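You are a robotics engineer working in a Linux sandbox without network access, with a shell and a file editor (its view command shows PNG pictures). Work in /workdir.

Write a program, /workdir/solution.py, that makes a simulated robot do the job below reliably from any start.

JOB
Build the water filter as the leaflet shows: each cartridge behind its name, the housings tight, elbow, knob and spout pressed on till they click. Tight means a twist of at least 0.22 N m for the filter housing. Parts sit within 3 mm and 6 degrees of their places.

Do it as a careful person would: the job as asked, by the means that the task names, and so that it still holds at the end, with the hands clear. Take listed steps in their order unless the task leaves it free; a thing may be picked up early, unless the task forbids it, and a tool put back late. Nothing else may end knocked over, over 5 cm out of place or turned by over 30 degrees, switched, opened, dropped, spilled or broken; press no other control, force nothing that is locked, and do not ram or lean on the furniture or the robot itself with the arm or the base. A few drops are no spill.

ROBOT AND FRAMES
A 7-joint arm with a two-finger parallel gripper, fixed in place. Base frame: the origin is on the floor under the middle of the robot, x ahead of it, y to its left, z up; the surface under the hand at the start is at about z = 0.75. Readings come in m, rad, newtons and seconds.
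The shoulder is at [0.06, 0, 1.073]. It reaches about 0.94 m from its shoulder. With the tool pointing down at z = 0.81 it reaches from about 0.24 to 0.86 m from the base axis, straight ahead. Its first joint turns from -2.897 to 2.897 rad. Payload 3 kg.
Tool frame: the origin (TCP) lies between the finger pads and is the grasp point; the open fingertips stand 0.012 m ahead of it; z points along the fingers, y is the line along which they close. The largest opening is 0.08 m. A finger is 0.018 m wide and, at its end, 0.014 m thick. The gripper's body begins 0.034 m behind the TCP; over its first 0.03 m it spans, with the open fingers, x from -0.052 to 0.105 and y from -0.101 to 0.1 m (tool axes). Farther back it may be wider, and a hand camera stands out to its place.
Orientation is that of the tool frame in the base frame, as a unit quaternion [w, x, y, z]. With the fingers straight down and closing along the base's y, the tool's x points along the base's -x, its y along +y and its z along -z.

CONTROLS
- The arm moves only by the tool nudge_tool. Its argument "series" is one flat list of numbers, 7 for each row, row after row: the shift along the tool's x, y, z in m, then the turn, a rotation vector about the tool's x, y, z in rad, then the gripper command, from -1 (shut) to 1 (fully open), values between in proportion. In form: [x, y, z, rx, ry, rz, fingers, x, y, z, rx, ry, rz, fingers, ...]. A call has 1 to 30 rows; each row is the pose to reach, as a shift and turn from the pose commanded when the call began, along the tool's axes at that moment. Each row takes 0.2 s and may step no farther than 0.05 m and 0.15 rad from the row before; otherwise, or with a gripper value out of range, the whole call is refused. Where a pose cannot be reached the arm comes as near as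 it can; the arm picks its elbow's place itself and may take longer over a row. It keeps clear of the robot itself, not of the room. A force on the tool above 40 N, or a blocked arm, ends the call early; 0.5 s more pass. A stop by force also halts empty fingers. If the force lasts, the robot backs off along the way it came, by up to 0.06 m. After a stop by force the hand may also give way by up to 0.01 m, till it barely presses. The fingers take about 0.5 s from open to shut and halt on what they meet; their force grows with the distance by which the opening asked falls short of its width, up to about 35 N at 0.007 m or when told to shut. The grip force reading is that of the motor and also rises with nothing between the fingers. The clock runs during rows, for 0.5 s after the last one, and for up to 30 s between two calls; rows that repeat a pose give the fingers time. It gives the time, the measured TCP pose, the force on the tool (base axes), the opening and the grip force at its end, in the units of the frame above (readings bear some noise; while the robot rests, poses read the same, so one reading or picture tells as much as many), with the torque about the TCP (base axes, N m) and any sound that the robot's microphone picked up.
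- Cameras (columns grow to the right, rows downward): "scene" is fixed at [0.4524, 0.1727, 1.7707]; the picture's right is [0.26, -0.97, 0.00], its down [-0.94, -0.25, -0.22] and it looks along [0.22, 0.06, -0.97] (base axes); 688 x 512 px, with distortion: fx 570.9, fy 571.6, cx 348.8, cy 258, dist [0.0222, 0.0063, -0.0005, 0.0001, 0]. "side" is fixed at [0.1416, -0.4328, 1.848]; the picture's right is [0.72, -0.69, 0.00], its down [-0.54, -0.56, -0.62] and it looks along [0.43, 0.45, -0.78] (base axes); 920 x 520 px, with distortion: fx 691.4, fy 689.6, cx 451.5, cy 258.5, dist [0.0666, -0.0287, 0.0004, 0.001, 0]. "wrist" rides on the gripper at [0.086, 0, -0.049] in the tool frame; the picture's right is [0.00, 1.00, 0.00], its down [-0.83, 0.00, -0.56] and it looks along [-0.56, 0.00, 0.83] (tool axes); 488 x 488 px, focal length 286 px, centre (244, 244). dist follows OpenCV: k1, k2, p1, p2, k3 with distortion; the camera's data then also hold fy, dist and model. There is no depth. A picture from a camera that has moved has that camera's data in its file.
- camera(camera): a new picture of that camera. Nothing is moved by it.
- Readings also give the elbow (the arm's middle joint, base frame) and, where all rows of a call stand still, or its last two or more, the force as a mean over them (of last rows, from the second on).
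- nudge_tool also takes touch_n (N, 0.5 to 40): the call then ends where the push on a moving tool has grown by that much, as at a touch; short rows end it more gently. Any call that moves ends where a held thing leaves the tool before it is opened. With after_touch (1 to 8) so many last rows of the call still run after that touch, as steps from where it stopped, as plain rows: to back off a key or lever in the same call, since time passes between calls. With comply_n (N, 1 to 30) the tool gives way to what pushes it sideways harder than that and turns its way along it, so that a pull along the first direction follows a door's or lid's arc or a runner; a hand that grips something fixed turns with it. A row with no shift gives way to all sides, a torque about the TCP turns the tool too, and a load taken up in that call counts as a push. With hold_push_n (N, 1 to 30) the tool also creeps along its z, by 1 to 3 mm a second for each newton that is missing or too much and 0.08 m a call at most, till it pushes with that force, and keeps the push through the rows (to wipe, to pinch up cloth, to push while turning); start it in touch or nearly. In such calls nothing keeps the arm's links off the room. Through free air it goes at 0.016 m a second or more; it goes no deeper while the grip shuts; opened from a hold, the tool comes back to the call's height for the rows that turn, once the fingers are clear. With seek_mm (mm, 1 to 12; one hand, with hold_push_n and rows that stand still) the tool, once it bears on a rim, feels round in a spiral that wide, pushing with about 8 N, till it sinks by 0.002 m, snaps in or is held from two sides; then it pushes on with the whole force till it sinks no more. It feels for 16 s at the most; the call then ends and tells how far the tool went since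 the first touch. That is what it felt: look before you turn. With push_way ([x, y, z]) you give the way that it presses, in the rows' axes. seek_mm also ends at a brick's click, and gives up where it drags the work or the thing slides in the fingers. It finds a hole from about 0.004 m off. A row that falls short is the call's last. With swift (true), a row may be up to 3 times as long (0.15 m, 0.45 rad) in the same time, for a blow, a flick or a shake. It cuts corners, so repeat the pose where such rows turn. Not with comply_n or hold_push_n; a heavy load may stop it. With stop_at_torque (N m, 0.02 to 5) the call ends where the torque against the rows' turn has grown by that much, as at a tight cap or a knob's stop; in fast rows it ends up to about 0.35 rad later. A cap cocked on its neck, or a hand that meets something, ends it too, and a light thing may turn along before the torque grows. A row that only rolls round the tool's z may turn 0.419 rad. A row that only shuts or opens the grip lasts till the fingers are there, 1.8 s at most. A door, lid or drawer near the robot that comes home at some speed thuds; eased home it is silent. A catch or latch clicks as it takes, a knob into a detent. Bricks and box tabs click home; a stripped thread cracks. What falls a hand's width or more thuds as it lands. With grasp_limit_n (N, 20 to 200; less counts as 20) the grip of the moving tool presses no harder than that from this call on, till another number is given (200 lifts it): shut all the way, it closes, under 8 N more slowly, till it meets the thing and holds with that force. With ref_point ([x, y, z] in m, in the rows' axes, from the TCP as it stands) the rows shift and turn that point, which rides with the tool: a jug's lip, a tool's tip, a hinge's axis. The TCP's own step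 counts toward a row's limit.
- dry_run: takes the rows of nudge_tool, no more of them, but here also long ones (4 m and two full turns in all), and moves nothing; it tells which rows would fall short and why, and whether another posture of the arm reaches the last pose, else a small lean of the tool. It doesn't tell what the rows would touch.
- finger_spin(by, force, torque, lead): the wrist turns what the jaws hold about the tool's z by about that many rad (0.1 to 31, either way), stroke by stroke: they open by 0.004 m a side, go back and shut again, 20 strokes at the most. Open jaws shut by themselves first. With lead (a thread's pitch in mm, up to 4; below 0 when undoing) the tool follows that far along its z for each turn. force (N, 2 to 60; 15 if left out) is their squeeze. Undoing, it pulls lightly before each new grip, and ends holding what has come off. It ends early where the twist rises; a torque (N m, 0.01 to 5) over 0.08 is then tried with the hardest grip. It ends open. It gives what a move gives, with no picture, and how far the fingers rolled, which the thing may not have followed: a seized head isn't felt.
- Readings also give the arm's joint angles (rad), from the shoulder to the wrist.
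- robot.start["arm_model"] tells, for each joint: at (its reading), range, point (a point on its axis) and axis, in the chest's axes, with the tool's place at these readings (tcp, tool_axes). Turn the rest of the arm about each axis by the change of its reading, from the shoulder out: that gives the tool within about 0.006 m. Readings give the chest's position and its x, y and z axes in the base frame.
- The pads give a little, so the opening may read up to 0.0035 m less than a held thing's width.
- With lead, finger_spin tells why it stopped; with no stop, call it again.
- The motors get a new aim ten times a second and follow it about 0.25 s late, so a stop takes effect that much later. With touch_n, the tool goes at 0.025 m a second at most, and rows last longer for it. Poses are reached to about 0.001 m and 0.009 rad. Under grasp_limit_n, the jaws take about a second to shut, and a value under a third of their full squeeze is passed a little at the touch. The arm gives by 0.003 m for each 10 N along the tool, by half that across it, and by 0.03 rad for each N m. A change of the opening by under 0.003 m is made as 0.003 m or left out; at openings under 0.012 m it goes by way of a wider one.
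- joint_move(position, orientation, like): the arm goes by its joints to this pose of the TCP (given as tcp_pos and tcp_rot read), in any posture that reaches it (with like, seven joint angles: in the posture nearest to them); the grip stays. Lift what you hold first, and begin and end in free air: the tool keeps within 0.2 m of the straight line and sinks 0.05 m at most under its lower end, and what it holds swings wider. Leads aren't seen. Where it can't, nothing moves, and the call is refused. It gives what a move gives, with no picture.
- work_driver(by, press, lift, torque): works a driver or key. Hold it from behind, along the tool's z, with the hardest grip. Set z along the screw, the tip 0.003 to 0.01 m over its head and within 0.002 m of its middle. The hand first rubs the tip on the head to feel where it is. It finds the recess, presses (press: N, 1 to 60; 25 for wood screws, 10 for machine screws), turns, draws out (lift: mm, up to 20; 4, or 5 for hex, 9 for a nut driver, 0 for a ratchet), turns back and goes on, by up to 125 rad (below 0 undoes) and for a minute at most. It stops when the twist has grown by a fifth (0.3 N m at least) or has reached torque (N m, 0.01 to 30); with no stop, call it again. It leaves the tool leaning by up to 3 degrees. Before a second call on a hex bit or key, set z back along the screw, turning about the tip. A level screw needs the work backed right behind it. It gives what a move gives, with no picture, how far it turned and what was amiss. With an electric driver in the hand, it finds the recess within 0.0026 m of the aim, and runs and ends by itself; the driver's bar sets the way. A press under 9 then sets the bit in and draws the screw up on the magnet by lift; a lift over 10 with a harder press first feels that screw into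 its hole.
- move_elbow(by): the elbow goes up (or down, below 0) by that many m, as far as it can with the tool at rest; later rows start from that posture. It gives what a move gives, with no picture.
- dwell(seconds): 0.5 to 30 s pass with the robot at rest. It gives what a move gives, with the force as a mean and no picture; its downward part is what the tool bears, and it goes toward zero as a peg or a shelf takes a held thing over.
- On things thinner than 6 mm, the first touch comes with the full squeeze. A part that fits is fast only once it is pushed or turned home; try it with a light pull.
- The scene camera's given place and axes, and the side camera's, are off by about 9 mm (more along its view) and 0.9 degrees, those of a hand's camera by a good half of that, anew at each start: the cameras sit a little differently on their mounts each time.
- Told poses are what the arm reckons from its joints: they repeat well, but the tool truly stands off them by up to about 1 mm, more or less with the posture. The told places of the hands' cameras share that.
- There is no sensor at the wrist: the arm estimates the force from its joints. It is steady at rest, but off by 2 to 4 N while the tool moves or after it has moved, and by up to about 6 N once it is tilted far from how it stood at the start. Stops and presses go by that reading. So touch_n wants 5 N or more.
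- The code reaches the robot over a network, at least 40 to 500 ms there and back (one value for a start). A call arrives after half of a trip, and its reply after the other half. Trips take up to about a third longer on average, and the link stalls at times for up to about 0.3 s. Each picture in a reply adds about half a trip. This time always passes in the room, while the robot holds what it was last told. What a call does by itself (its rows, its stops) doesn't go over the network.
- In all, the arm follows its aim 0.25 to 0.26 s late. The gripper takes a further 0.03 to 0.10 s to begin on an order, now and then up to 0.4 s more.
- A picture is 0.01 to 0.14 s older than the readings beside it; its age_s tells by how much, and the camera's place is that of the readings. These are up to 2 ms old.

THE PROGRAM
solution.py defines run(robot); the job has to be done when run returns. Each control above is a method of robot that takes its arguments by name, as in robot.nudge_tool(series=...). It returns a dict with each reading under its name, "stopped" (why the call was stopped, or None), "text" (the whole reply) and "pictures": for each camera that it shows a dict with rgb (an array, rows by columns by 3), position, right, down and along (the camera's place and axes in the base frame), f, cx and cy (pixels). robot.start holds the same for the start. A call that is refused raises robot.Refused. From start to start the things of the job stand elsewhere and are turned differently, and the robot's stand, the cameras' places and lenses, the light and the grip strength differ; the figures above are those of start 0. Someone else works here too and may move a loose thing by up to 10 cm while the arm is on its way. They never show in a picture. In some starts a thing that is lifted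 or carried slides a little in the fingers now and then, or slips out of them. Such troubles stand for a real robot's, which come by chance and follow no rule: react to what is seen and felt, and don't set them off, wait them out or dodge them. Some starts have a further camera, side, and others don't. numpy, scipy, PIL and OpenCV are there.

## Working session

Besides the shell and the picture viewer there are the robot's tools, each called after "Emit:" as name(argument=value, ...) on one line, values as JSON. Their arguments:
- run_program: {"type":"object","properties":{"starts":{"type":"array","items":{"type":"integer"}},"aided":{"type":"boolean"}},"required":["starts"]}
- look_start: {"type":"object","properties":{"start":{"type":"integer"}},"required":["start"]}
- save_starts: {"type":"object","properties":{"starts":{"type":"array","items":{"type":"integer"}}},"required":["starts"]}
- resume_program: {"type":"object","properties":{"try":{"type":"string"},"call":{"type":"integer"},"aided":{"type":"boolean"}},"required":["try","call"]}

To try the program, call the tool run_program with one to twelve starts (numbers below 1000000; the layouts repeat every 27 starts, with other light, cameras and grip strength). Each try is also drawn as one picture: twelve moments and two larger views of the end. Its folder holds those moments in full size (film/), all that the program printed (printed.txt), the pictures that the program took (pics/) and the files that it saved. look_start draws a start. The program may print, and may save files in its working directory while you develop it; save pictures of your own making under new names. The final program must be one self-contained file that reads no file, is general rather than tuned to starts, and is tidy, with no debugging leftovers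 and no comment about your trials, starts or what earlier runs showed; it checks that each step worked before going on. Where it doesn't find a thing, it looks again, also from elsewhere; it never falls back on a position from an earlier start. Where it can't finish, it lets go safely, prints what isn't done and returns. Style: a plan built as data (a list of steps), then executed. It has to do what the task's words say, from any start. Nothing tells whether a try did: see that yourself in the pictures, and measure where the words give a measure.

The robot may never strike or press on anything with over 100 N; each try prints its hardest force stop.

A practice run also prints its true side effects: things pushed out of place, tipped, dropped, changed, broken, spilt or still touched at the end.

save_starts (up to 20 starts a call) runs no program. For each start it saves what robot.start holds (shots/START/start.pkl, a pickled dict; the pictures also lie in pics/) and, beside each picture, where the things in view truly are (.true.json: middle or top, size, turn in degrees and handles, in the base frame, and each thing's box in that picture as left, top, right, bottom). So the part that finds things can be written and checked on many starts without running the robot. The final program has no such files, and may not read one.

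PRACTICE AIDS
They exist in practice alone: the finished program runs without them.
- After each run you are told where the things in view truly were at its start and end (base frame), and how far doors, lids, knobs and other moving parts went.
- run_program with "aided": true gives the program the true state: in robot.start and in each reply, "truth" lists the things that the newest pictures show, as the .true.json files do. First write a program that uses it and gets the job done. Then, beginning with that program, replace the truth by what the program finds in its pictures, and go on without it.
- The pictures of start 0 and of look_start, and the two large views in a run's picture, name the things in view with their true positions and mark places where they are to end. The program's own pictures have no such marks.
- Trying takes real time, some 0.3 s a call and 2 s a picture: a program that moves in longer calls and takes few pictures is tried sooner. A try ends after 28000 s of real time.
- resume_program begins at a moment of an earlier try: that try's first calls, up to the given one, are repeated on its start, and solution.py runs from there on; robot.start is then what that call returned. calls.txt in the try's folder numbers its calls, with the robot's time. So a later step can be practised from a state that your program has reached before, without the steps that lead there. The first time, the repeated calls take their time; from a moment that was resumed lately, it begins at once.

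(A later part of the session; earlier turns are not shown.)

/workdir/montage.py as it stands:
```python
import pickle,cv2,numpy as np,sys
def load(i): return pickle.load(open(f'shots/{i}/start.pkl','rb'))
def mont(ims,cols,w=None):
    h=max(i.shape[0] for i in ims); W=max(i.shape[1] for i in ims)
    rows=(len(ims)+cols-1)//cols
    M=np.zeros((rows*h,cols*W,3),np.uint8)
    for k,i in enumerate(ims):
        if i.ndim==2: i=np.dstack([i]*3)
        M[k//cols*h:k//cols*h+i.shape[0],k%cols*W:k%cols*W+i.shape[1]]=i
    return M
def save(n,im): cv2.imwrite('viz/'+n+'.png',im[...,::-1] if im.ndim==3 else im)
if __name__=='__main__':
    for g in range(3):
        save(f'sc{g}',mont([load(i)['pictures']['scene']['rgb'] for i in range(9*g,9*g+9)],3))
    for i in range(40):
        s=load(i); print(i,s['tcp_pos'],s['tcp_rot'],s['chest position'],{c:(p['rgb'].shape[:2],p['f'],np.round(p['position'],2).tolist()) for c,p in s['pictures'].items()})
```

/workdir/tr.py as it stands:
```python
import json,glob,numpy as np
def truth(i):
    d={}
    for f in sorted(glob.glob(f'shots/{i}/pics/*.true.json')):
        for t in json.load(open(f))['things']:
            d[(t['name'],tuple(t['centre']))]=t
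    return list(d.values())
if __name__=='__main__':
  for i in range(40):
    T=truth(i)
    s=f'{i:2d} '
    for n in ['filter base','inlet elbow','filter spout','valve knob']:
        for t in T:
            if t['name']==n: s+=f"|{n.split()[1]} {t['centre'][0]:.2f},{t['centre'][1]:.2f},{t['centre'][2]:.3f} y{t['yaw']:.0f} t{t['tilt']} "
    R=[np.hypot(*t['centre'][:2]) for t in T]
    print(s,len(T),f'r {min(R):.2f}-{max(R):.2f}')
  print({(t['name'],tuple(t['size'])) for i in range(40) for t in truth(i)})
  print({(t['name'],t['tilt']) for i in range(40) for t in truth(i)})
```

```bash
cd /workdir; python3 -c "
from tr import *
for i in range(27):
    for t in truth(i):
        if 'size' not in t or not any(k in t['name'] for k in ['filter','seal','cartridge','elbow','knob']): print(i,t)
print({(t['name'],tuple(t.get('size',[]))) for i in range(40) for t in truth(i)})
print({(t['name'],t.get('tilt')) for i in range(40) for t in truth(i)})
for i in range(27):
    print(i,[(t['name'][:3],t['centre'][0],t['centre'][1],round(np.hypot(*t['centre'][:2]),2)) for t in truth(i) if 'cart' in t['name'] or 'ring' in t['name'] or 'hous' in t['name']])
"
```

```text
2 {'name': 'housing board', 'centre': [0.719, -0.143, 0.762], 'size': [0.21, 0.32, 0.024], 'yaw': -93.0, 'tilt': 0, 'foot_top_z': [0.75, 0.774], 'box': [156, 161, 311, 325]}
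2 {'name': 'checked towel', 'centre': [0.704, -0.35, 0.773], 'corners': [[0.554, -0.336, 0.766], [0.598, -0.388, 0.776], [0.773, -0.393, 0.76], [0.775, -0.278, 0.756]], 'top_z': 0.83, 'own_corners': [[0.709, -0.344, 0.751], [0.775, -0.278, 0.756], [0.67, -0.344, 0.78], [0.573, -0.328, 0.751]], 'lies_open': 0.2, 'box': [49, 163, 156, 308]}
3 {'name': 'napkin', 'centre': [0.616, 0.564, 0.77], 'corners': [[0.505, 0.536, 0.77], [0.758, 0.584, 0.756], [0.754, 0.599, 0.762], [0.548, 0.601, 0.787]], 'top_z': 0.814, 'own_corners': [[0.641, 0.544, 0.751], [0.505, 0.536, 0.77], [0.535, 0.582, 0.814], [0.758, 0.584, 0.756]], 'lies_open': 0.21, 'box': [380, 218, 466, 339]}
4 {'name': 'housing board', 'centre': [0.651, -0.147, 0.762], 'size': [0.21, 0.32, 0.024], 'yaw': -86.0, 'tilt': 0, 'foot_top_z': [0.75, 0.774], 'box': [72, 155, 243, 325]}
5 {'name': 'housing board', 'centre': [0.671, 0.322, 0.762], 'size': [0.21, 0.32, 0.024], 'yaw': -40.0, 'tilt': 0, 'foot_top_z': [0.75, 0.774], 'box': [136, 227, 343, 365]}
7 {'name': 'housing board', 'centre': [0.71, -0.237, 0.762], 'size': [0.21, 0.32, 0.024], 'yaw': -89.0, 'tilt': 0, 'foot_top_z': [0.75, 0.774], 'box': [51, 222, 238, 378]}
9 {'name': 'housing board', 'centre': [0.658, -0.136, 0.762], 'size': [0.21, 0.32, 0.024], 'yaw': -91.0, 'tilt': 0, 'foot_top_z': [0.75, 0.774], 'box': [85, 201, 256, 361]}
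10 {'name': 'housing board', 'centre': [0.668, -0.224, 0.762], 'size': [0.21, 0.32, 0.024], 'yaw': -91.0, 'tilt': 0, 'foot_top_z': [0.75, 0.774], 'box': [14, 210, 211, 374]}
11 {'name': 'housing board', 'centre': [0.659, -0.271, 0.762], 'size': [0.21, 0.32, 0.024], 'yaw': -95.0, 'tilt': 0, 'foot_top_z': [0.75, 0.774], 'box': [46, 145, 235, 340]}
12 {'name': 'housing board', 'centre': [0.675, -0.228, 0.762], 'size': [0.21, 0.32, 0.024], 'yaw': -90.0, 'tilt': 0, 'foot_top_z': [0.75, 0.774], 'box': [0, 136, 159, 336]}
18 {'name': 'housing board', 'centre': [0.708, -0.272, 0.762], 'size': [0.21, 0.32, 0.024], 'yaw': -90.0, 'tilt': 0, 'foot_top_z': [0.75, 0.774], 'box': [58, 205, 220, 353]}
19 {'name': 'housing board', 'centre': [0.672, 0.313, 0.762], 'size': [0.21, 0.32, 0.024], 'yaw': -48.0, 'tilt': 0, 'foot_top_z': [0.75, 0.774], 'box': [96, 213, 321, 375]}
20 {'name': 'checked towel', 'centre': [0.654, -0.35, 0.773], 'corners': [[0.504, -0.336, 0.766], [0.548, -0.388, 0.776], [0.723, -0.393, 0.76], [0.725, -0.278, 0.756]], 'top_z': 0.83, 'own_corners': [[0.659, -0.344, 0.751], [0.725, -0.278, 0.756], [0.62, -0.344, 0.78], [0.523, -0.328, 0.751]], 'lies_open': 0.2, 'box': [138, 222, 225, 353]}
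20 {'name': 'housing board', 'centre': [0.667, -0.124, 0.762], 'size': [0.21, 0.32, 0.024], 'yaw': -91.0, 'tilt': 0, 'foot_top_z': [0.75, 0.774], 'box': [250, 219, 399, 358]}
21 {'name': 'napkin', 'centre': [0.617, 0.564, 0.77], 'corners': [[0.505, 0.536, 0.77], [0.758, 0.584, 0.756], [0.754, 0.599, 0.762], [0.549, 0.6, 0.787]], 'top_z': 0.814, 'own_corners': [[0.641, 0.543, 0.751], [0.505, 0.536, 0.77], [0.535, 0.582, 0.814], [0.758, 0.584, 0.756]], 'lies_open': 0.21, 'box': [337, 237, 424, 350]}
24 {'name': 'napkin', 'centre': [0.617, 0.514, 0.77], 'corners': [[0.505, 0.486, 0.77], [0.758, 0.534, 0.756], [0.754, 0.549, 0.762], [0.549, 0.55, 0.787]], 'top_z': 0.814, 'own_corners': [[0.641, 0.493, 0.751], [0.505, 0.486, 0.77], [0.535, 0.532, 0.814], [0.758, 0.534, 0.756]], 'lies_open': 0.21, 'box': [358, 195, 439, 320]}
{('cartridge board', (0.21, 0.32, 0.016)), ('napkin', ()), ('seal ring', (0.058, 0.058, 0.004)), ('sediment cartridge', (0.042, 0.042, 0.09)), ('filter housing', (0.059, 0.058, 0.128)), ('inlet elbow', (0.019, 0.04, 0.04)), ('housing board', (0.21, 0.32, 0.024)), ('filter base', (0.27, 0.14, 0.058)), ('filter spout', (0.026, 0.079, 0.17)), ('checked towel', ()), ('mineral cartridge', (0.042, 0.042, 0.09)), ('carbon cartridge', (0.042, 0.042, 0.09)), ('valve knob', (0.03, 0.03, 0.02))}
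{('valve knob', 0), ('seal ring', 0), ('inlet elbow', 90), ('sediment cartridge', 0), ('inlet elbow', 0), ('filter spout', 3), ('housing board', 0), ('inlet elbow', 3), ('inlet elbow', 180), ('filter spout', 94), ('cartridge board', 0), ('mineral cartridge', 0), ('checked towel', None), ('filter spout', 90), ('filter housing', 0), ('carbon cartridge', 0), ('filter base', 0), ('napkin', None)}
0 [('sea', 0.577, 0.424, np.float64(0.72)), ('sed', 0.773, 0.524, np.float64(0.93)), ('sea', 0.675, 0.424, np.float64(0.8)), ('car', 0.577, 0.524, np.float64(0.78)), ('sea', 0.773, 0.424, np.float64(0.88)), ('min', 0.675, 0.524, np.float64(0.85)), ('fil', 0.562, -0.042, np.float64(0.56)), ('fil', 0.643, -0.042, np.float64(0.64)), ('fil', 0.771, -0.047, np.float64(0.77))]
1 [('sea', 0.575, 0.315, np.float64(0.66)), ('sed', 0.785, 0.418, np.float64(0.89)), ('sea', 0.673, 0.318, np.float64(0.74)), ('car', 0.572, 0.415, np.float64(0.71)), ('sea', 0.771, 0.321, np.float64(0.84)), ('min', 0.689, 0.423, np.float64(0.81)), ('fil', 0.574, -0.128, np.float64(0.59)), ('fil', 0.658, -0.118, np.float64(0.67)), ('fil', 0.763, -0.135, np.float64(0.77)), ('car', 0.671, 0.366, np.float64(0.76))]
2 [('sea', 0.617, 0.354, np.float64(0.71)), ('sed', 0.791, 0.461, np.float64(0.92)), ('sea', 0.714, 0.364, np.float64(0.8)), ('car', 0.607, 0.453, np.float64(0.76)), ('sea', 0.812, 0.374, np.float64(0.89)), ('min', 0.704, 0.463, np.float64(0.84)), ('fil', 0.624, -0.09, np.float64(0.63)), ('fil', 0.722, -0.095, np.float64(0.73)), ('fil', 0.826, -0.093, np.float64(0.83)), ('hou', 0.719, -0.143, np.float64(0.73))]
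3 [('sea', 0.577, 0.324, np.float64(0.66)), ('sed', 0.773, 0.424, np.float64(0.88)), ('sea', 0.675, 0.324, np.float64(0.75)), ('car', 0.595, 0.438, np.float64(0.74)), ('sea', 0.773, 0.324, np.float64(0.84)), ('min', 0.675, 0.424, np.float64(0.8)), ('fil', 0.555, -0.129, np.float64(0.57)), ('fil', 0.653, -0.125, np.float64(0.66)), ('fil', 0.758, -0.109, np.float64(0.77)), ('car', 0.675, 0.372, np.float64(0.77))]
4 [('sea', 0.568, 0.373, np.float64(0.68)), ('sed', 0.763, 0.476, np.float64(0.9)), ('sea', 0.666, 0.375, np.float64(0.76)), ('car', 0.567, 0.473, np.float64(0.74)), ('sea', 0.764, 0.376, np.float64(0.85)), ('min', 0.649, 0.462, np.float64(0.8)), ('fil', 0.566, -0.116, np.float64(0.58)), ('fil', 0.648, -0.099, np.float64(0.66)), ('fil', 0.746, -0.093, np.float64(0.75)), ('hou', 0.651, -0.147, np.float64(0.67))]
5 [('sea', 0.25, 0.637, np.float64(0.68)), ('sed', 0.317, 0.846, np.float64(0.9)), ('sea', 0.319, 0.706, np.float64(0.77)), ('car', 0.194, 0.718, np.float64(0.74)), ('sea', 0.388, 0.776, np.float64(0.87)), ('min', 0.264, 0.769, np.float64(0.81)), ('fil', 0.572, 0.277, np.float64(0.64)), ('fil', 0.634, 0.353, np.float64(0.73)), ('fil', 0.697, 0.428, np.float64(0.82)), ('hou', 0.671, 0.322, np.float64(0.74))]
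6 [('sea', 0.577, 0.324, np.float64(0.66)), ('sed', 0.773, 0.424, np.float64(0.88)), ('sea', 0.675, 0.324, np.float64(0.75)), ('car', 0.589, 0.428, np.float64(0.73)), ('sea', 0.773, 0.324, np.float64(0.84)), ('min', 0.677, 0.443, np.float64(0.81)), ('fil', 0.553, -0.134, np.float64(0.57)), ('fil', 0.65, -0.129, np.float64(0.66)), ('fil', 0.746, -0.11, np.float64(0.75)), ('car', 0.675, 0.372, np.float64(0.77))]
7 [('sea', 0.609, 0.273, np.float64(0.67)), ('sed', 0.805, 0.373, np.float64(0.89)), ('sea', 0.707, 0.273, np.float64(0.76)), ('car', 0.609, 0.373, np.float64(0.71)), ('sea', 0.805, 0.273, np.float64(0.85)), ('min', 0.707, 0.373, np.float64(0.8)), ('fil', 0.62, -0.175, np.float64(0.64)), ('fil', 0.709, -0.189, np.float64(0.73)), ('fil', 0.807, -0.186, np.float64(0.83)), ('hou', 0.71, -0.237, np.float64(0.75))]
8 [('sea', 0.627, 0.274, np.float64(0.68)), ('sed', 0.823, 0.374, np.float64(0.9)), ('sea', 0.725, 0.274, np.float64(0.78)), ('car', 0.627, 0.374, np.float64(0.73)), ('sea', 0.823, 0.274, np.float64(0.87)), ('min', 0.743, 0.39, np.float64(0.84)), ('fil', 0.609, -0.192, np.float64(0.64)), ('fil', 0.702, -0.208, np.float64(0.73)), ('fil', 0.804, -0.183, np.float64(0.82))]
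9 [('sea', 0.577, 0.374, np.float64(0.69)), ('sed', 0.773, 0.474, np.float64(0.91)), ('sea', 0.675, 0.374, np.float64(0.77)), ('car', 0.596, 0.481, np.float64(0.77)), ('sea', 0.773, 0.374, np.float64(0.86)), ('min', 0.675, 0.474, np.float64(0.82)), ('fil', 0.561, -0.086, np.float64(0.57)), ('fil', 0.653, -0.107, np.float64(0.66)), ('fil', 0.751, -0.102, np.float64(0.76)), ('hou', 0.658, -0.136, np.float64(0.67))]
10 [('sea', 0.577, 0.274, np.float64(0.64)), ('sed', 0.773, 0.374, np.float64(0.86)), ('sea', 0.675, 0.274, np.float64(0.73)), ('car', 0.577, 0.374, np.float64(0.69)), ('sea', 0.773, 0.274, np.float64(0.82)), ('min', 0.675, 0.374, np.float64(0.77)), ('fil', 0.571, -0.175, np.float64(0.6)), ('fil', 0.669, -0.176, np.float64(0.69)), ('fil', 0.767, -0.178, np.float64(0.79)), ('hou', 0.668, -0.224, np.float64(0.7))]
11 [('sea', 0.567, 0.207, np.float64(0.6)), ('sed', 0.753, 0.325, np.float64(0.82)), ('sea', 0.665, 0.216, np.float64(0.7)), ('car', 0.537, 0.312, np.float64(0.62)), ('sea', 0.762, 0.226, np.float64(0.79)), ('min', 0.637, 0.314, np.float64(0.71)), ('fil', 0.565, -0.215, np.float64(0.6)), ('fil', 0.663, -0.223, np.float64(0.7)), ('fil', 0.746, -0.248, np.float64(0.79)), ('hou', 0.659, -0.271, np.float64(0.71))]
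12 [('sea', 0.558, 0.275, np.float64(0.62)), ('sed', 0.749, 0.384, np.float64(0.84)), ('sea', 0.656, 0.279, np.float64(0.71)), ('car', 0.553, 0.375, np.float64(0.67)), ('sea', 0.754, 0.284, np.float64(0.81)), ('min', 0.637, 0.37, np.float64(0.74)), ('fil', 0.595, -0.155, np.float64(0.61)), ('fil', 0.675, -0.18, np.float64(0.7)), ('fil', 0.767, -0.165, np.float64(0.78)), ('hou', 0.675, -0.228, np.float64(0.71)), ('car', 0.654, 0.327, np.float64(0.73))]
13 [('sea', 0.627, 0.324, np.float64(0.71)), ('sed', 0.84, 0.422, np.float64(0.94)), ('sea', 0.725, 0.324, np.float64(0.79)), ('car', 0.623, 0.439, np.float64(0.76)), ('sea', 0.823, 0.324, np.float64(0.88)), ('min', 0.74, 0.436, np.float64(0.86)), ('fil', 0.61, -0.127, np.float64(0.62)), ('fil', 0.708, -0.135, np.float64(0.72)), ('fil', 0.806, -0.143, np.float64(0.82))]
14 [('sea', 0.678, -0.099, np.float64(0.69)), ('sed', 0.888, -0.127, np.float64(0.9)), ('sea', 0.754, -0.162, np.float64(0.77)), ('car', 0.742, -0.022, np.float64(0.74)), ('sea', 0.829, -0.225, np.float64(0.86)), ('min', 0.818, -0.085, np.float64(0.82)), ('fil', 0.354, -0.408, np.float64(0.54)), ('fil', 0.431, -0.469, np.float64(0.64)), ('fil', 0.524, -0.523, np.float64(0.74))]
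15 [('sea', 0.556, 0.302, np.float64(0.63)), ('sed', 0.738, 0.426, np.float64(0.85)), ('sea', 0.654, 0.314, np.float64(0.73)), ('car', 0.544, 0.401, np.float64(0.68)), ('sea', 0.751, 0.326, np.float64(0.82)), ('min', 0.651, 0.426, np.float64(0.78)), ('fil', 0.569, -0.13, np.float64(0.58)), ('fil', 0.667, -0.129, np.float64(0.68)), ('fil', 0.755, -0.134, np.float64(0.77)), ('car', 0.648, 0.362, np.float64(0.74))]
16 [('sea', 0.567, 0.315, np.float64(0.65)), ('sed', 0.758, 0.423, np.float64(0.87)), ('sea', 0.664, 0.319, np.float64(0.74)), ('car', 0.562, 0.415, np.float64(0.7)), ('sea', 0.762, 0.323, np.float64(0.83)), ('min', 0.66, 0.419, np.float64(0.78)), ('fil', 0.563, -0.15, np.float64(0.58)), ('fil', 0.645, -0.14, np.float64(0.66)), ('fil', 0.763, -0.14, np.float64(0.78))]
17 [('sea', 0.558, 0.225, np.float64(0.6)), ('sed', 0.754, 0.325, np.float64(0.82)), ('sea', 0.656, 0.225, np.float64(0.69)), ('car', 0.558, 0.325, np.float64(0.65)), ('sea', 0.754, 0.225, np.float64(0.79)), ('min', 0.656, 0.325, np.float64(0.73)), ('fil', 0.562, -0.223, np.float64(0.6)), ('fil', 0.671, -0.212, np.float64(0.7)), ('fil', 0.758, -0.228, np.float64(0.79))]
18 [('sea', 0.602, 0.213, np.float64(0.64)), ('sed', 0.792, 0.324, np.float64(0.86)), ('sea', 0.7, 0.219, np.float64(0.73)), ('car', 0.596, 0.313, np.float64(0.67)), ('sea', 0.797, 0.224, np.float64(0.83)), ('min', 0.694, 0.319, np.float64(0.76)), ('fil', 0.61, -0.224, np.float64(0.65)), ('fil', 0.719, -0.225, np.float64(0.75)), ('fil', 0.806, -0.225, np.float64(0.84)), ('hou', 0.708, -0.272, np.float64(0.76))]
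19 [('sea', 0.234, 0.613, np.float64(0.66)), ('sed', 0.276, 0.829, np.float64(0.87)), ('sea', 0.294, 0.69, np.float64(0.75)), ('car', 0.155, 0.675, np.float64(0.69)), ('sea', 0.355, 0.768, np.float64(0.85)), ('min', 0.216, 0.752, np.float64(0.78)), ('fil', 0.567, 0.283, np.float64(0.63)), ('fil', 0.609, 0.357, np.float64(0.71)), ('fil', 0.713, 0.414, np.float64(0.82)), ('hou', 0.672, 0.313, np.float64(0.74))]
20 [('sea', 0.566, 0.358, np.float64(0.67)), ('sed', 0.75, 0.478, np.float64(0.89)), ('sea', 0.664, 0.368, np.float64(0.76)), ('car', 0.576, 0.448, np.float64(0.73)), ('sea', 0.761, 0.379, np.float64(0.85)), ('min', 0.653, 0.468, np.float64(0.8)), ('fil', 0.57, -0.075, np.float64(0.57)), ('fil', 0.668, -0.076, np.float64(0.67)), ('fil', 0.754, -0.074, np.float64(0.76)), ('hou', 0.667, -0.124, np.float64(0.68))]
21 [('sea', 0.57, 0.316, np.float64(0.65)), ('sed', 0.753, 0.439, np.float64(0.87)), ('sea', 0.668, 0.328, np.float64(0.74)), ('car', 0.558, 0.415, np.float64(0.7)), ('sea', 0.765, 0.34, np.float64(0.84)), ('min', 0.656, 0.427, np.float64(0.78)), ('fil', 0.585, -0.123, np.float64(0.6)), ('fil', 0.668, -0.125, np.float64(0.68)), ('fil', 0.765, -0.138, np.float64(0.78)), ('car', 0.662, 0.375, np.float64(0.76))]
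22 [('sea', 0.577, 0.274, np.float64(0.64)), ('sed', 0.773, 0.374, np.float64(0.86)), ('sea', 0.675, 0.274, np.float64(0.73)), ('car', 0.577, 0.374, np.float64(0.69)), ('sea', 0.773, 0.274, np.float64(0.82)), ('min', 0.675, 0.374, np.float64(0.77)), ('fil', 0.588, -0.196, np.float64(0.62)), ('fil', 0.694, -0.191, np.float64(0.72)), ('fil', 0.773, -0.179, np.float64(0.79)), ('car', 0.675, 0.322, np.float64(0.75))]
23 [('sea', 0.577, 0.324, np.float64(0.66)), ('sed', 0.779, 0.435, np.float64(0.89)), ('sea', 0.675, 0.324, np.float64(0.75)), ('car', 0.561, 0.437, np.float64(0.71)), ('sea', 0.773, 0.324, np.float64(0.84)), ('min', 0.69, 0.436, np.float64(0.82)), ('fil', 0.577, -0.13, np.float64(0.59)), ('fil', 0.675, -0.13, np.float64(0.69)), ('fil', 0.768, -0.119, np.float64(0.78))]
24 [('sea', 0.556, 0.276, np.float64(0.62)), ('sed', 0.744, 0.373, np.float64(0.83)), ('sea', 0.654, 0.279, np.float64(0.71)), ('car', 0.553, 0.376, np.float64(0.67)), ('sea', 0.752, 0.282, np.float64(0.8)), ('min', 0.634, 0.378, np.float64(0.74)), ('fil', 0.581, -0.171, np.float64(0.61)), ('fil', 0.67, -0.162, np.float64(0.69)), ('fil', 0.761, -0.193, np.float64(0.79)), ('car', 0.653, 0.327, np.float64(0.73))]
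25 [('sea', 0.598, 0.255, np.float64(0.65)), ('sed', 0.782, 0.375, np.float64(0.87)), ('sea', 0.695, 0.266, np.float64(0.74)), ('car', 0.606, 0.346, np.float64(0.7)), ('sea', 0.793, 0.276, np.float64(0.84)), ('min', 0.685, 0.365, np.float64(0.78)), ('fil', 0.603, -0.209, np.float64(0.64)), ('fil', 0.714, -0.19, np.float64(0.74)), ('fil', 0.797, -0.181, np.float64(0.82))]
26 [('sea', 0.602, 0.352, np.float64(0.7)), ('sed', 0.789, 0.467, np.float64(0.92)), ('sea', 0.7, 0.36, np.float64(0.79)), ('car', 0.594, 0.452, np.float64(0.75)), ('sea', 0.797, 0.367, np.float64(0.88)), ('min', 0.692, 0.459, np.float64(0.83)), ('fil', 0.606, -0.08, np.float64(0.61)), ('fil', 0.704, -0.074, np.float64(0.71)), ('fil', 0.816, -0.053, np.float64(0.82))]
```

Emit:
look_start(start=5)

```text
time: 0.0
tcp_pos: [0.3577, 0.3278, 1.0719]
tcp_rot: [-0.002, 0.001, 1.0, 0.0]
wrist_force: [0.0, 0.0, 0.0]
torque: [0.0, 0.0, 0.0]
gripper_width: 0.08
finger_force: 0.0
joint angles: [0.805, -0.312, 0.026, 2.407, 0.01, 1.051, 0.827]
elbow: [0.0449, -0.012, 1.3992]
chest position: [-0.0001, -0.0001, 1.073]
chest axes: [[1.0, 0.0, 0.0], [0.0, 1.0, 0.0], [0.0, 0.0, 1.0]]
pictures: runs/003_start5/pics/000_scene.png, runs/003_start5/pics/000_wrist.png, runs/003_start5/pics/000_side.png
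```

```bash
cd /workdir; cat > lib0.py <<'E'
import numpy as np, pickle
from scipy.spatial.transform import Rotation as Rot
def q2R(q): return Rot.from_quat([q[1],q[2],q[3],q[0]]).as_matrix()
def R2q(R):
    x,y,z,w=Rot.from_matrix(R).as_quat(); return [w,x,y,z]
DOWN=np.diag([-1.,1,-1])
def Rz(a): return Rot.from_rotvec([0,0,a]).as_matrix()
def Ry(a): return Rot.from_rotvec([0,a,0]).as_matrix()
def Rx(a): return Rot.from_rotvec([a,0,0]).as_matrix()
CAM=np.array([0.086,0,-0.049])
class Arm:
    def __init__(s,robot):
        s.r=robot; s.last=robot.start; s.p=np.array(s.last['tcp_pos']); s.R=q2R(s.last['tcp_rot']); s.g=1.0; s.n=0
    def move(s,p,R=None,g=None,step=0.04,rstep=0.13,hold=0,**kw):
        R=s.R if R is None else R; g=s.g if g is None else g
        p=np.array(p,float)
        while True:
            d=s.R.T@(p-s.p); w=Rot.from_matrix(s.R.T@R).as_rotvec()
            n=max(1,int(np.ceil(max(np.linalg.norm(d)/step,np.linalg.norm(w)/rstep))))
            m=min(n,30-hold)
            rows=[[*(d*k/n),*(w*k/n),g] for k in range(1,m+1)]
            if m==n: rows+= [rows[-1]]*hold
            s.last=s.r.nudge_tool(series=[float(v) for r in rows for v in r],**kw)
            s.p=s.p+s.R@d*m/n; s.R=s.R@Rot.from_rotvec(w*m/n).as_matrix(); s.g=g
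            if s.last['stopped']:
                print('STOP',s.last['stopped']); s.p=np.array(s.last['tcp_pos']); s.R=q2R(s.last['tcp_rot']); break
            if m==n: break
        return s.last
    def look(s,target,dist,yaw,pitch):
        R=Rz(yaw)@Ry(-pitch)@DOWN
        al=R@np.array([-0.56,0,0.83]); al/=np.linalg.norm(al)
        p=np.array(target)-al*dist-R@CAM
        return p,R
E
cat lib0.py > solution.py; cat >> solution.py <<'E'
def run(robot):
    a=Arm(robot)
    print(robot.start.keys())
    r=a.move([0.55,0.1,1.1]); print(r['text']); print(r.keys(), r['pictures'].keys())
    for y in (0.22,0.11,0.0):
        for z,x in ((1.04,0.86),(0.93,0.80)):
            r=a.move([x-0.06,y,z+0.03],Ry(-0.75)@DOWN)
            print(r['text'])
            c=robot.camera(camera='wrist')
    print(c['text'],c.keys())
E
```

```text
(no output)
```

```bash
cd /workdir; python3 - <<'E'
from montage import *
# triangulate leaflet corners is hard; view enlarged leaflet from the best starts
ims=[]
for i,box in [(5,(190,0,520,165)),(9,(240,0,550,180)),(14,(270,0,570,210)),(21,(110,0,420,265))]:
    im=load(i)['pictures']['scene']['rgb'][box[1]:box[3],box[0]:box[2]]
    ims.append(cv2.resize(im,None,fx=3,fy=3,interpolation=cv2.INTER_CUBIC))
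save('leaf',mont(ims,2))
E
```

```text
(no output)
```

View /workdir/viz/leaf.png

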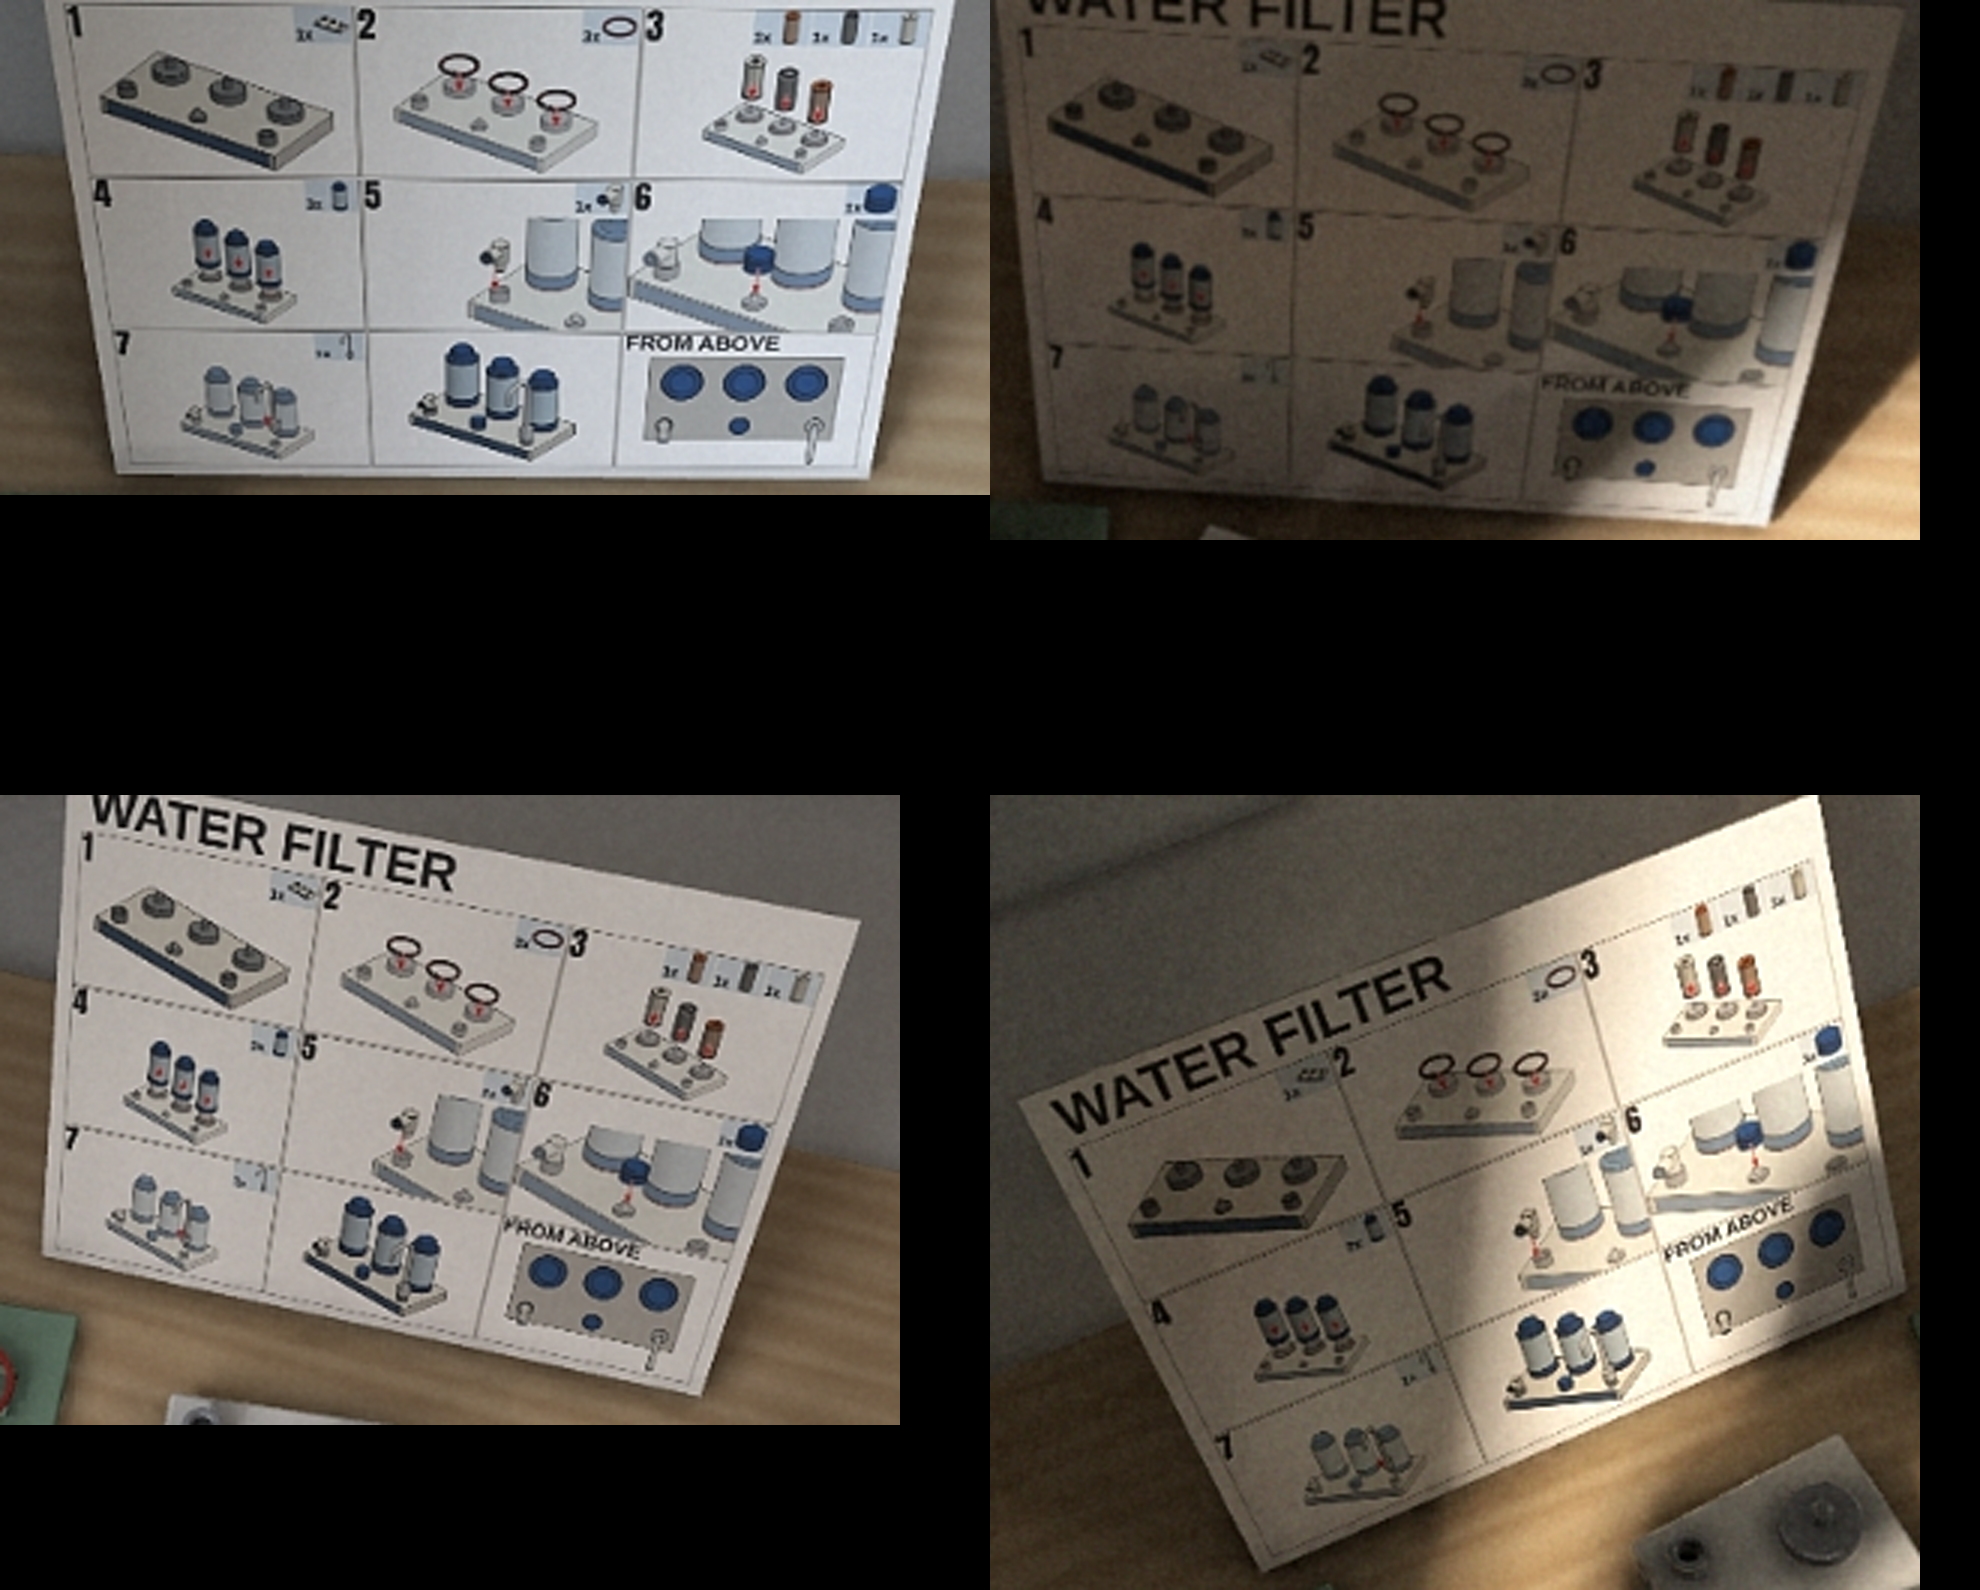

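```bash
cd /workdir; cat > cam.py <<'E'
import numpy as np, cv2
def ray(p,uv):
    K=np.array([[p['f'],0,p['cx']],[0,p.get('fy',p['f']),p['cy']],[0,0,1.]])
    x=cv2.undistortPoints(np.array(uv,float).reshape(-1,1,2),K,np.array(p.get('dist',[0]*5),float)).reshape(-1,2)
    d=x[:,:1]*np.array(p['right'])+x[:,1:]*np.array(p['down'])+np.array(p['along'])
    return d/np.linalg.norm(d,axis=1,keepdims=True)
def onz(p,uv,z):
    d=ray(p,uv); o=np.array(p['position']); return o+d*((z-o[2])/d[:,2:])
def proj(p,P):
    P=np.array(P,float).reshape(-1,3)-np.array(p['position'])
    c=np.c_[P@np.array(p['right']),P@np.array(p['down']),P@np.array(p['along'])]
    x=c[:,:2]/c[:,2:]
    k=p.get('dist',[0]*5); r2=(x**2).sum(1,keepdims=True)
    xd=x*(1+k[0]*r2+k[1]*r2**2)+np.c_[2*k[2]*x[:,0]*x[:,1]+k[3]*(r2[:,0]+2*x[:,0]**2),k[2]*(r2[:,0]+2*x[:,1]**2)+2*k[3]*x[:,0]*x[:,1]]
    return xd*[p['f'],p.get('fy',p['f'])]+[p['cx'],p['cy']]
def tri(obs):
    A=np.zeros((3,3));b=np.zeros(3)
    for p,uv in obs:
        d=ray(p,uv)[0];M=np.eye(3)-np.outer(d,d);A+=M;b+=M@np.array(p['position'])
    return np.linalg.solve(A,b)
E
python3 - <<'E'
from cam import *; from montage import *
P=load(0)['pictures']
for a,b in [((295,138),(419,170)),((516,194),(574,265)),((583,37),(638,152))]:
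    print(tri([(P['scene'],a),(P['side'],b)]))
E
```

```text
[0.84911224 0.38688713 0.79932689]
[ 0.84697577 -0.02296388  0.83489708]
[ 0.99966785 -0.0202105   1.03326324]
```

```bash
cd /workdir; cat lib0.py > solution.py; cat >> solution.py <<'E'
def run(robot):
    a=Arm(robot)
    T={t['name']:t for t in robot.start['truth']} if isinstance(robot.start['truth'],list) else robot.start['truth']
    print(robot.start['truth'])
    r=a.move([0.55,0.2,1.1]); print(r['text']); print(r.keys(), r['pictures'].keys())
    def shot(t,d,yaw,pitch):
        p,R=a.look(t,d,yaw,pitch)
        a.move([a.p[0],a.p[1],max(a.p[2],p[2],1.02)])
        a.move([p[0],p[1],a.p[2]],R)
        r=a.move(p,R)
        print(t,np.round(p,3),r['tcp_pos'],r['joint angles'])
        return robot.camera(camera='wrist')
    for t in ([0.9,0.08,0.88],[0.9,0.3,0.88],[0.95,0.08,0.96]):
        c=shot(t,0.22,0,0.35)
    print(c['text'],c.keys())
    b=[0.643,0.201,0.78]
    shot(b,0.26,0,-0.45)
    shot(b,0.24,np.radians(73),0.2)
    shot([0.577,0.424,0.768],0.15,0.5,0.0)
    shot([0.577,0.424,0.768],0.15,0.5,-0.4)
    shot([0.675,0.524,0.82],0.2,0.6,0.0)
    shot([0.562,-0.042,0.84],0.22,0.0,0.2)
    shot([0.53,-0.154,0.767],0.15,-0.3,-0.3)
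    shot([0.53,-0.154,0.767],0.15,0.8,0.0)
    shot([0.628,-0.137,0.768],0.17,0.9,0.0)
    shot([0.742,-0.153,0.844],0.24,0.0,0.2)
    shot([0.742,-0.153,0.82],0.24,1.2,0.3)
E
```

```text
(no output)
```

Emit:
run_program(starts=[0], aided=true)

```text
start 0: the program ran to its end; ended at 73 s after 57 calls; force stops 0; side effects: none; picture: runs/004_start0/film.png
truly, at the start (base frame, m): filter base middle [0.643, 0.201, 0.779], turned -17.0 degrees; seal ring middle [0.577, 0.424, 0.768], turned 90.0 degrees; sediment cartridge middle [0.773, 0.524, 0.803], turned 90.0 degrees; seal ring middle [0.675, 0.424, 0.768], turned 90.0 degrees; carbon cartridge middle [0.577, 0.524, 0.803], turned 90.0 degrees; seal ring middle [0.773, 0.424, 0.768], turned 90.0 degrees; mineral cartridge middle [0.675, 0.524, 0.803], turned 90.0 degrees; filter housing middle [0.562, -0.042, 0.822], turned 89.0 degrees; filter housing middle [0.643, -0.042, 0.822], turned 8.0 degrees; filter housing middle [0.771, -0.047, 0.822], turned 53.0 degrees; inlet elbow middle [0.53, -0.154, 0.767], turned -119.0 degrees; valve knob middle [0.628, -0.137, 0.768], turned -79.0 degrees; filter spout middle [0.742, -0.153, 0.844], turned -92.0 degrees
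truly, at the end (base frame, m): filter base middle [0.643, 0.201, 0.779], turned -17.0 degrees; seal ring middle [0.577, 0.424, 0.768], turned 90.0 degrees; sediment cartridge middle [0.773, 0.524, 0.803], turned 90.0 degrees; seal ring middle [0.675, 0.424, 0.768], turned 90.0 degrees; carbon cartridge middle [0.577, 0.524, 0.803], turned 90.0 degrees; seal ring middle [0.773, 0.424, 0.768], turned 90.0 degrees; mineral cartridge middle [0.675, 0.524, 0.803], turned 90.0 degrees; filter housing middle [0.562, -0.042, 0.822], turned 89.0 degrees; filter housing middle [0.643, -0.042, 0.822], turned 8.0 degrees; filter housing middle [0.771, -0.047, 0.822], turned 53.0 degrees; inlet elbow middle [0.53, -0.154, 0.767], turned -119.0 degrees; valve knob middle [0.628, -0.137, 0.768], turned -79.0 degrees; filter spout middle [0.742, -0.153, 0.844], turned -92.0 degrees; checked towel middle [0.655, -0.3, 0.773], its own corners [[0.659, -0.294, 0.751], [0.725, -0.228, 0.756], [0.62, -0.294, 0.78], [0.524, -0.277, 0.751]], 20% lying open; housing board middle [0.659, -0.092, 0.762], turned -91.0 degrees
 'size': [0.026, 0.079, 0.17], 'yaw': -92.0, 'tilt': 3, 'foot_top_z': [0.757, 0.932]}]
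time: 1.8
tcp_pos: [0.5501, 0.1994, 1.1]
tcp_rot: [-0.001, 0.0, 1.0, 0.0]
wrist_force: [-1.1, -0.4, 1.8]
torque: [-0.08, -0.09, 0.02]
gripper_width: 0.08
finger_force: 0.0
joint angles: [0.522, -0.077, -0.131, 2.082, -0.01, 1.136, 0.393]
elbow: [0.115, 0.0189, 1.3938]
joints allow a turn about the tool's z of: [1.571, -4.014]
chest position: [-0.0001, 0.0, 1.0729]
chest axes: [[1.0, -0.0001, 0.0], [0.0001, 1.0, 0.0], [0.0, 0.0, 1.0]]
dict_keys(['stopped', 'text', 'time', 'tcp_pos', 'tcp_rot', 'wrist_force', 'torque', 'gripper_width', 'finger_force', 'joint angles', 'elbow', "joints allow a turn about the tool's z of", 'chest position', 'chest axes', 'truth', 'pictures']) dict_keys([])
[0.9, 0.08, 0.88] [0.819 0.08  0.993] [0.8195, 0.08, 0.9927] [0.293, 0.59, -0.223, 1.553, 0.133, 0.665, 0.037]
[0.9, 0.3, 0.88] [0.819 0.3   0.993] [0.82, 0.2998, 0.9931] [0.536, 0.799, -0.211, 1.189, 0.021, 0.841, 0.398]
[0.95, 0.08, 0.96] [0.869 0.08  1.073] [0.8696, 0.0796, 1.0727] [0.223, 0.716, -0.187, 1.129, 0.11, 0.96, 0.054]
taken dict_keys(['stopped', 'text', 'taken', 'truth', 'pictures'])
[0.643, 0.201, 0.78] [0.662 0.201 0.956] [0.6626, 0.201, 0.9564] [0.374, 0.668, -0.126, 1.351, 0.188, 1.567, 0.216]
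[0.643, 0.201, 0.78] [0.62  0.127 0.917] [0.6207, 0.1272, 0.9175] [0.195, 0.258, 0.003, 2.187, 0.297, 0.621, -1.311]
[0.577, 0.424, 0.768] [0.579 0.425 0.843] [0.5795, 0.4252, 0.8433] [0.641, 0.66, 0.052, 1.723, -0.051, 0.757, 0.215]
[0.577, 0.424, 0.768] [0.604 0.439 0.837] [0.6044, 0.4383, 0.8368] [0.616, 1.063, 0.08, 0.963, -0.002, 1.513, 0.168]
[0.675, 0.524, 0.82] [0.654 0.509 0.937] [0.654, 0.5086, 0.9374] [0.686, 0.944, 0.042, 0.96, -0.035, 1.239, 0.119]
[0.562, -0.042, 0.84] [ 0.499 -0.042  0.963] [0.4998, -0.0424, 0.9643] [0.248, -0.236, -0.37, 2.691, -0.136, 0.473, -0.007]
[0.53, -0.154, 0.767] [ 0.553 -0.161  0.838] [0.5531, -0.1619, 0.838] [0.108, 0.471, -0.433, 2.087, 0.232, 0.946, -0.176]
[0.53, -0.154, 0.767] [ 0.531 -0.152  0.842] [0.5317, -0.1535, 0.8427] [0.141, 0.293, -0.426, 2.409, 0.257, 0.476, -1.292]
[0.628, -0.137, 0.768] [ 0.622 -0.144  0.86 ] [0.6224, -0.1444, 0.8601] [0.15, 0.443, -0.401, 2.103, 0.284, 0.646, -1.346]
[0.742, -0.153, 0.844] [ 0.665 -0.153  0.981] [0.666, -0.1534, 0.9822] [0.213, 0.276, -0.485, 2.04, 0.281, 0.684, -0.45]
[0.742, -0.153, 0.82] [ 0.709 -0.237  0.949] [0.7099, -0.2374, 0.949] [-0.183, 0.593, -0.29, 1.566, 0.529, 1.086, -1.899]
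```

```bash
cd /workdir; ls runs/004_start0 runs/004_start0/pics; cat runs/004_start0/calls.txt | head -8; cat > mp.py <<'E'
import sys,glob,cv2,numpy as np
from montage import mont
def pics(run,cam='wrist'):
    return sorted(glob.glob(f'runs/{run}*/pics/*_{cam}.png'))
if __name__=='__main__':
    fs=pics(sys.argv[1]); a,b=int(sys.argv[2]),int(sys.argv[3]); sc=float(sys.argv[4]) if len(sys.argv)>4 else 1; cols=int(sys.argv[5]) if len(sys.argv)>5 else 3
    ims=[]
    for f in fs[a:b]:
        im=cv2.resize(cv2.imread(f),None,fx=sc,fy=sc,interpolation=cv2.INTER_CUBIC)
        cv2.putText(im,f.split('/')[-1][:3],(5,20),0,0.6,(0,255,255),2); ims.append(im)
    cv2.imwrite('viz/m.png',mont(ims,cols))
E
python3 mp.py 004 1 7 1.35
```

```text
runs/004_start0:
calls.txt
film
film.png
pics
printed.txt
solution.py

runs/004_start0/pics:
000_scene.json
000_scene.png
000_side.json
000_side.png
000_wrist.json
000_wrist.png
006_wrist.json
006_wrist.png
011_wrist.json
011_wrist.png
015_wrist.json
015_wrist.png
020_wrist.json
020_wrist.png
025_wrist.json
025_wrist.png
030_wrist.json
030_wrist.png
035_wrist.json
035_wrist.png
040_wrist.json
040_wrist.png
045_wrist.json
045_wrist.png
050_wrist.json
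050_wrist.png
055_wrist.json
055_wrist.png
060_wrist.json
060_wrist.png
065_wrist.json
065_wrist.png
069_wrist.json
069_wrist.png
1 1.8 s nudge_tool
2 2.7 s nudge_tool
3 5.1 s nudge_tool
4 6.6 s nudge_tool
5 6.7 s camera
6 7.7 s nudge_tool
7 9.6 s nudge_tool
8 10.6 s nudge_tool
```

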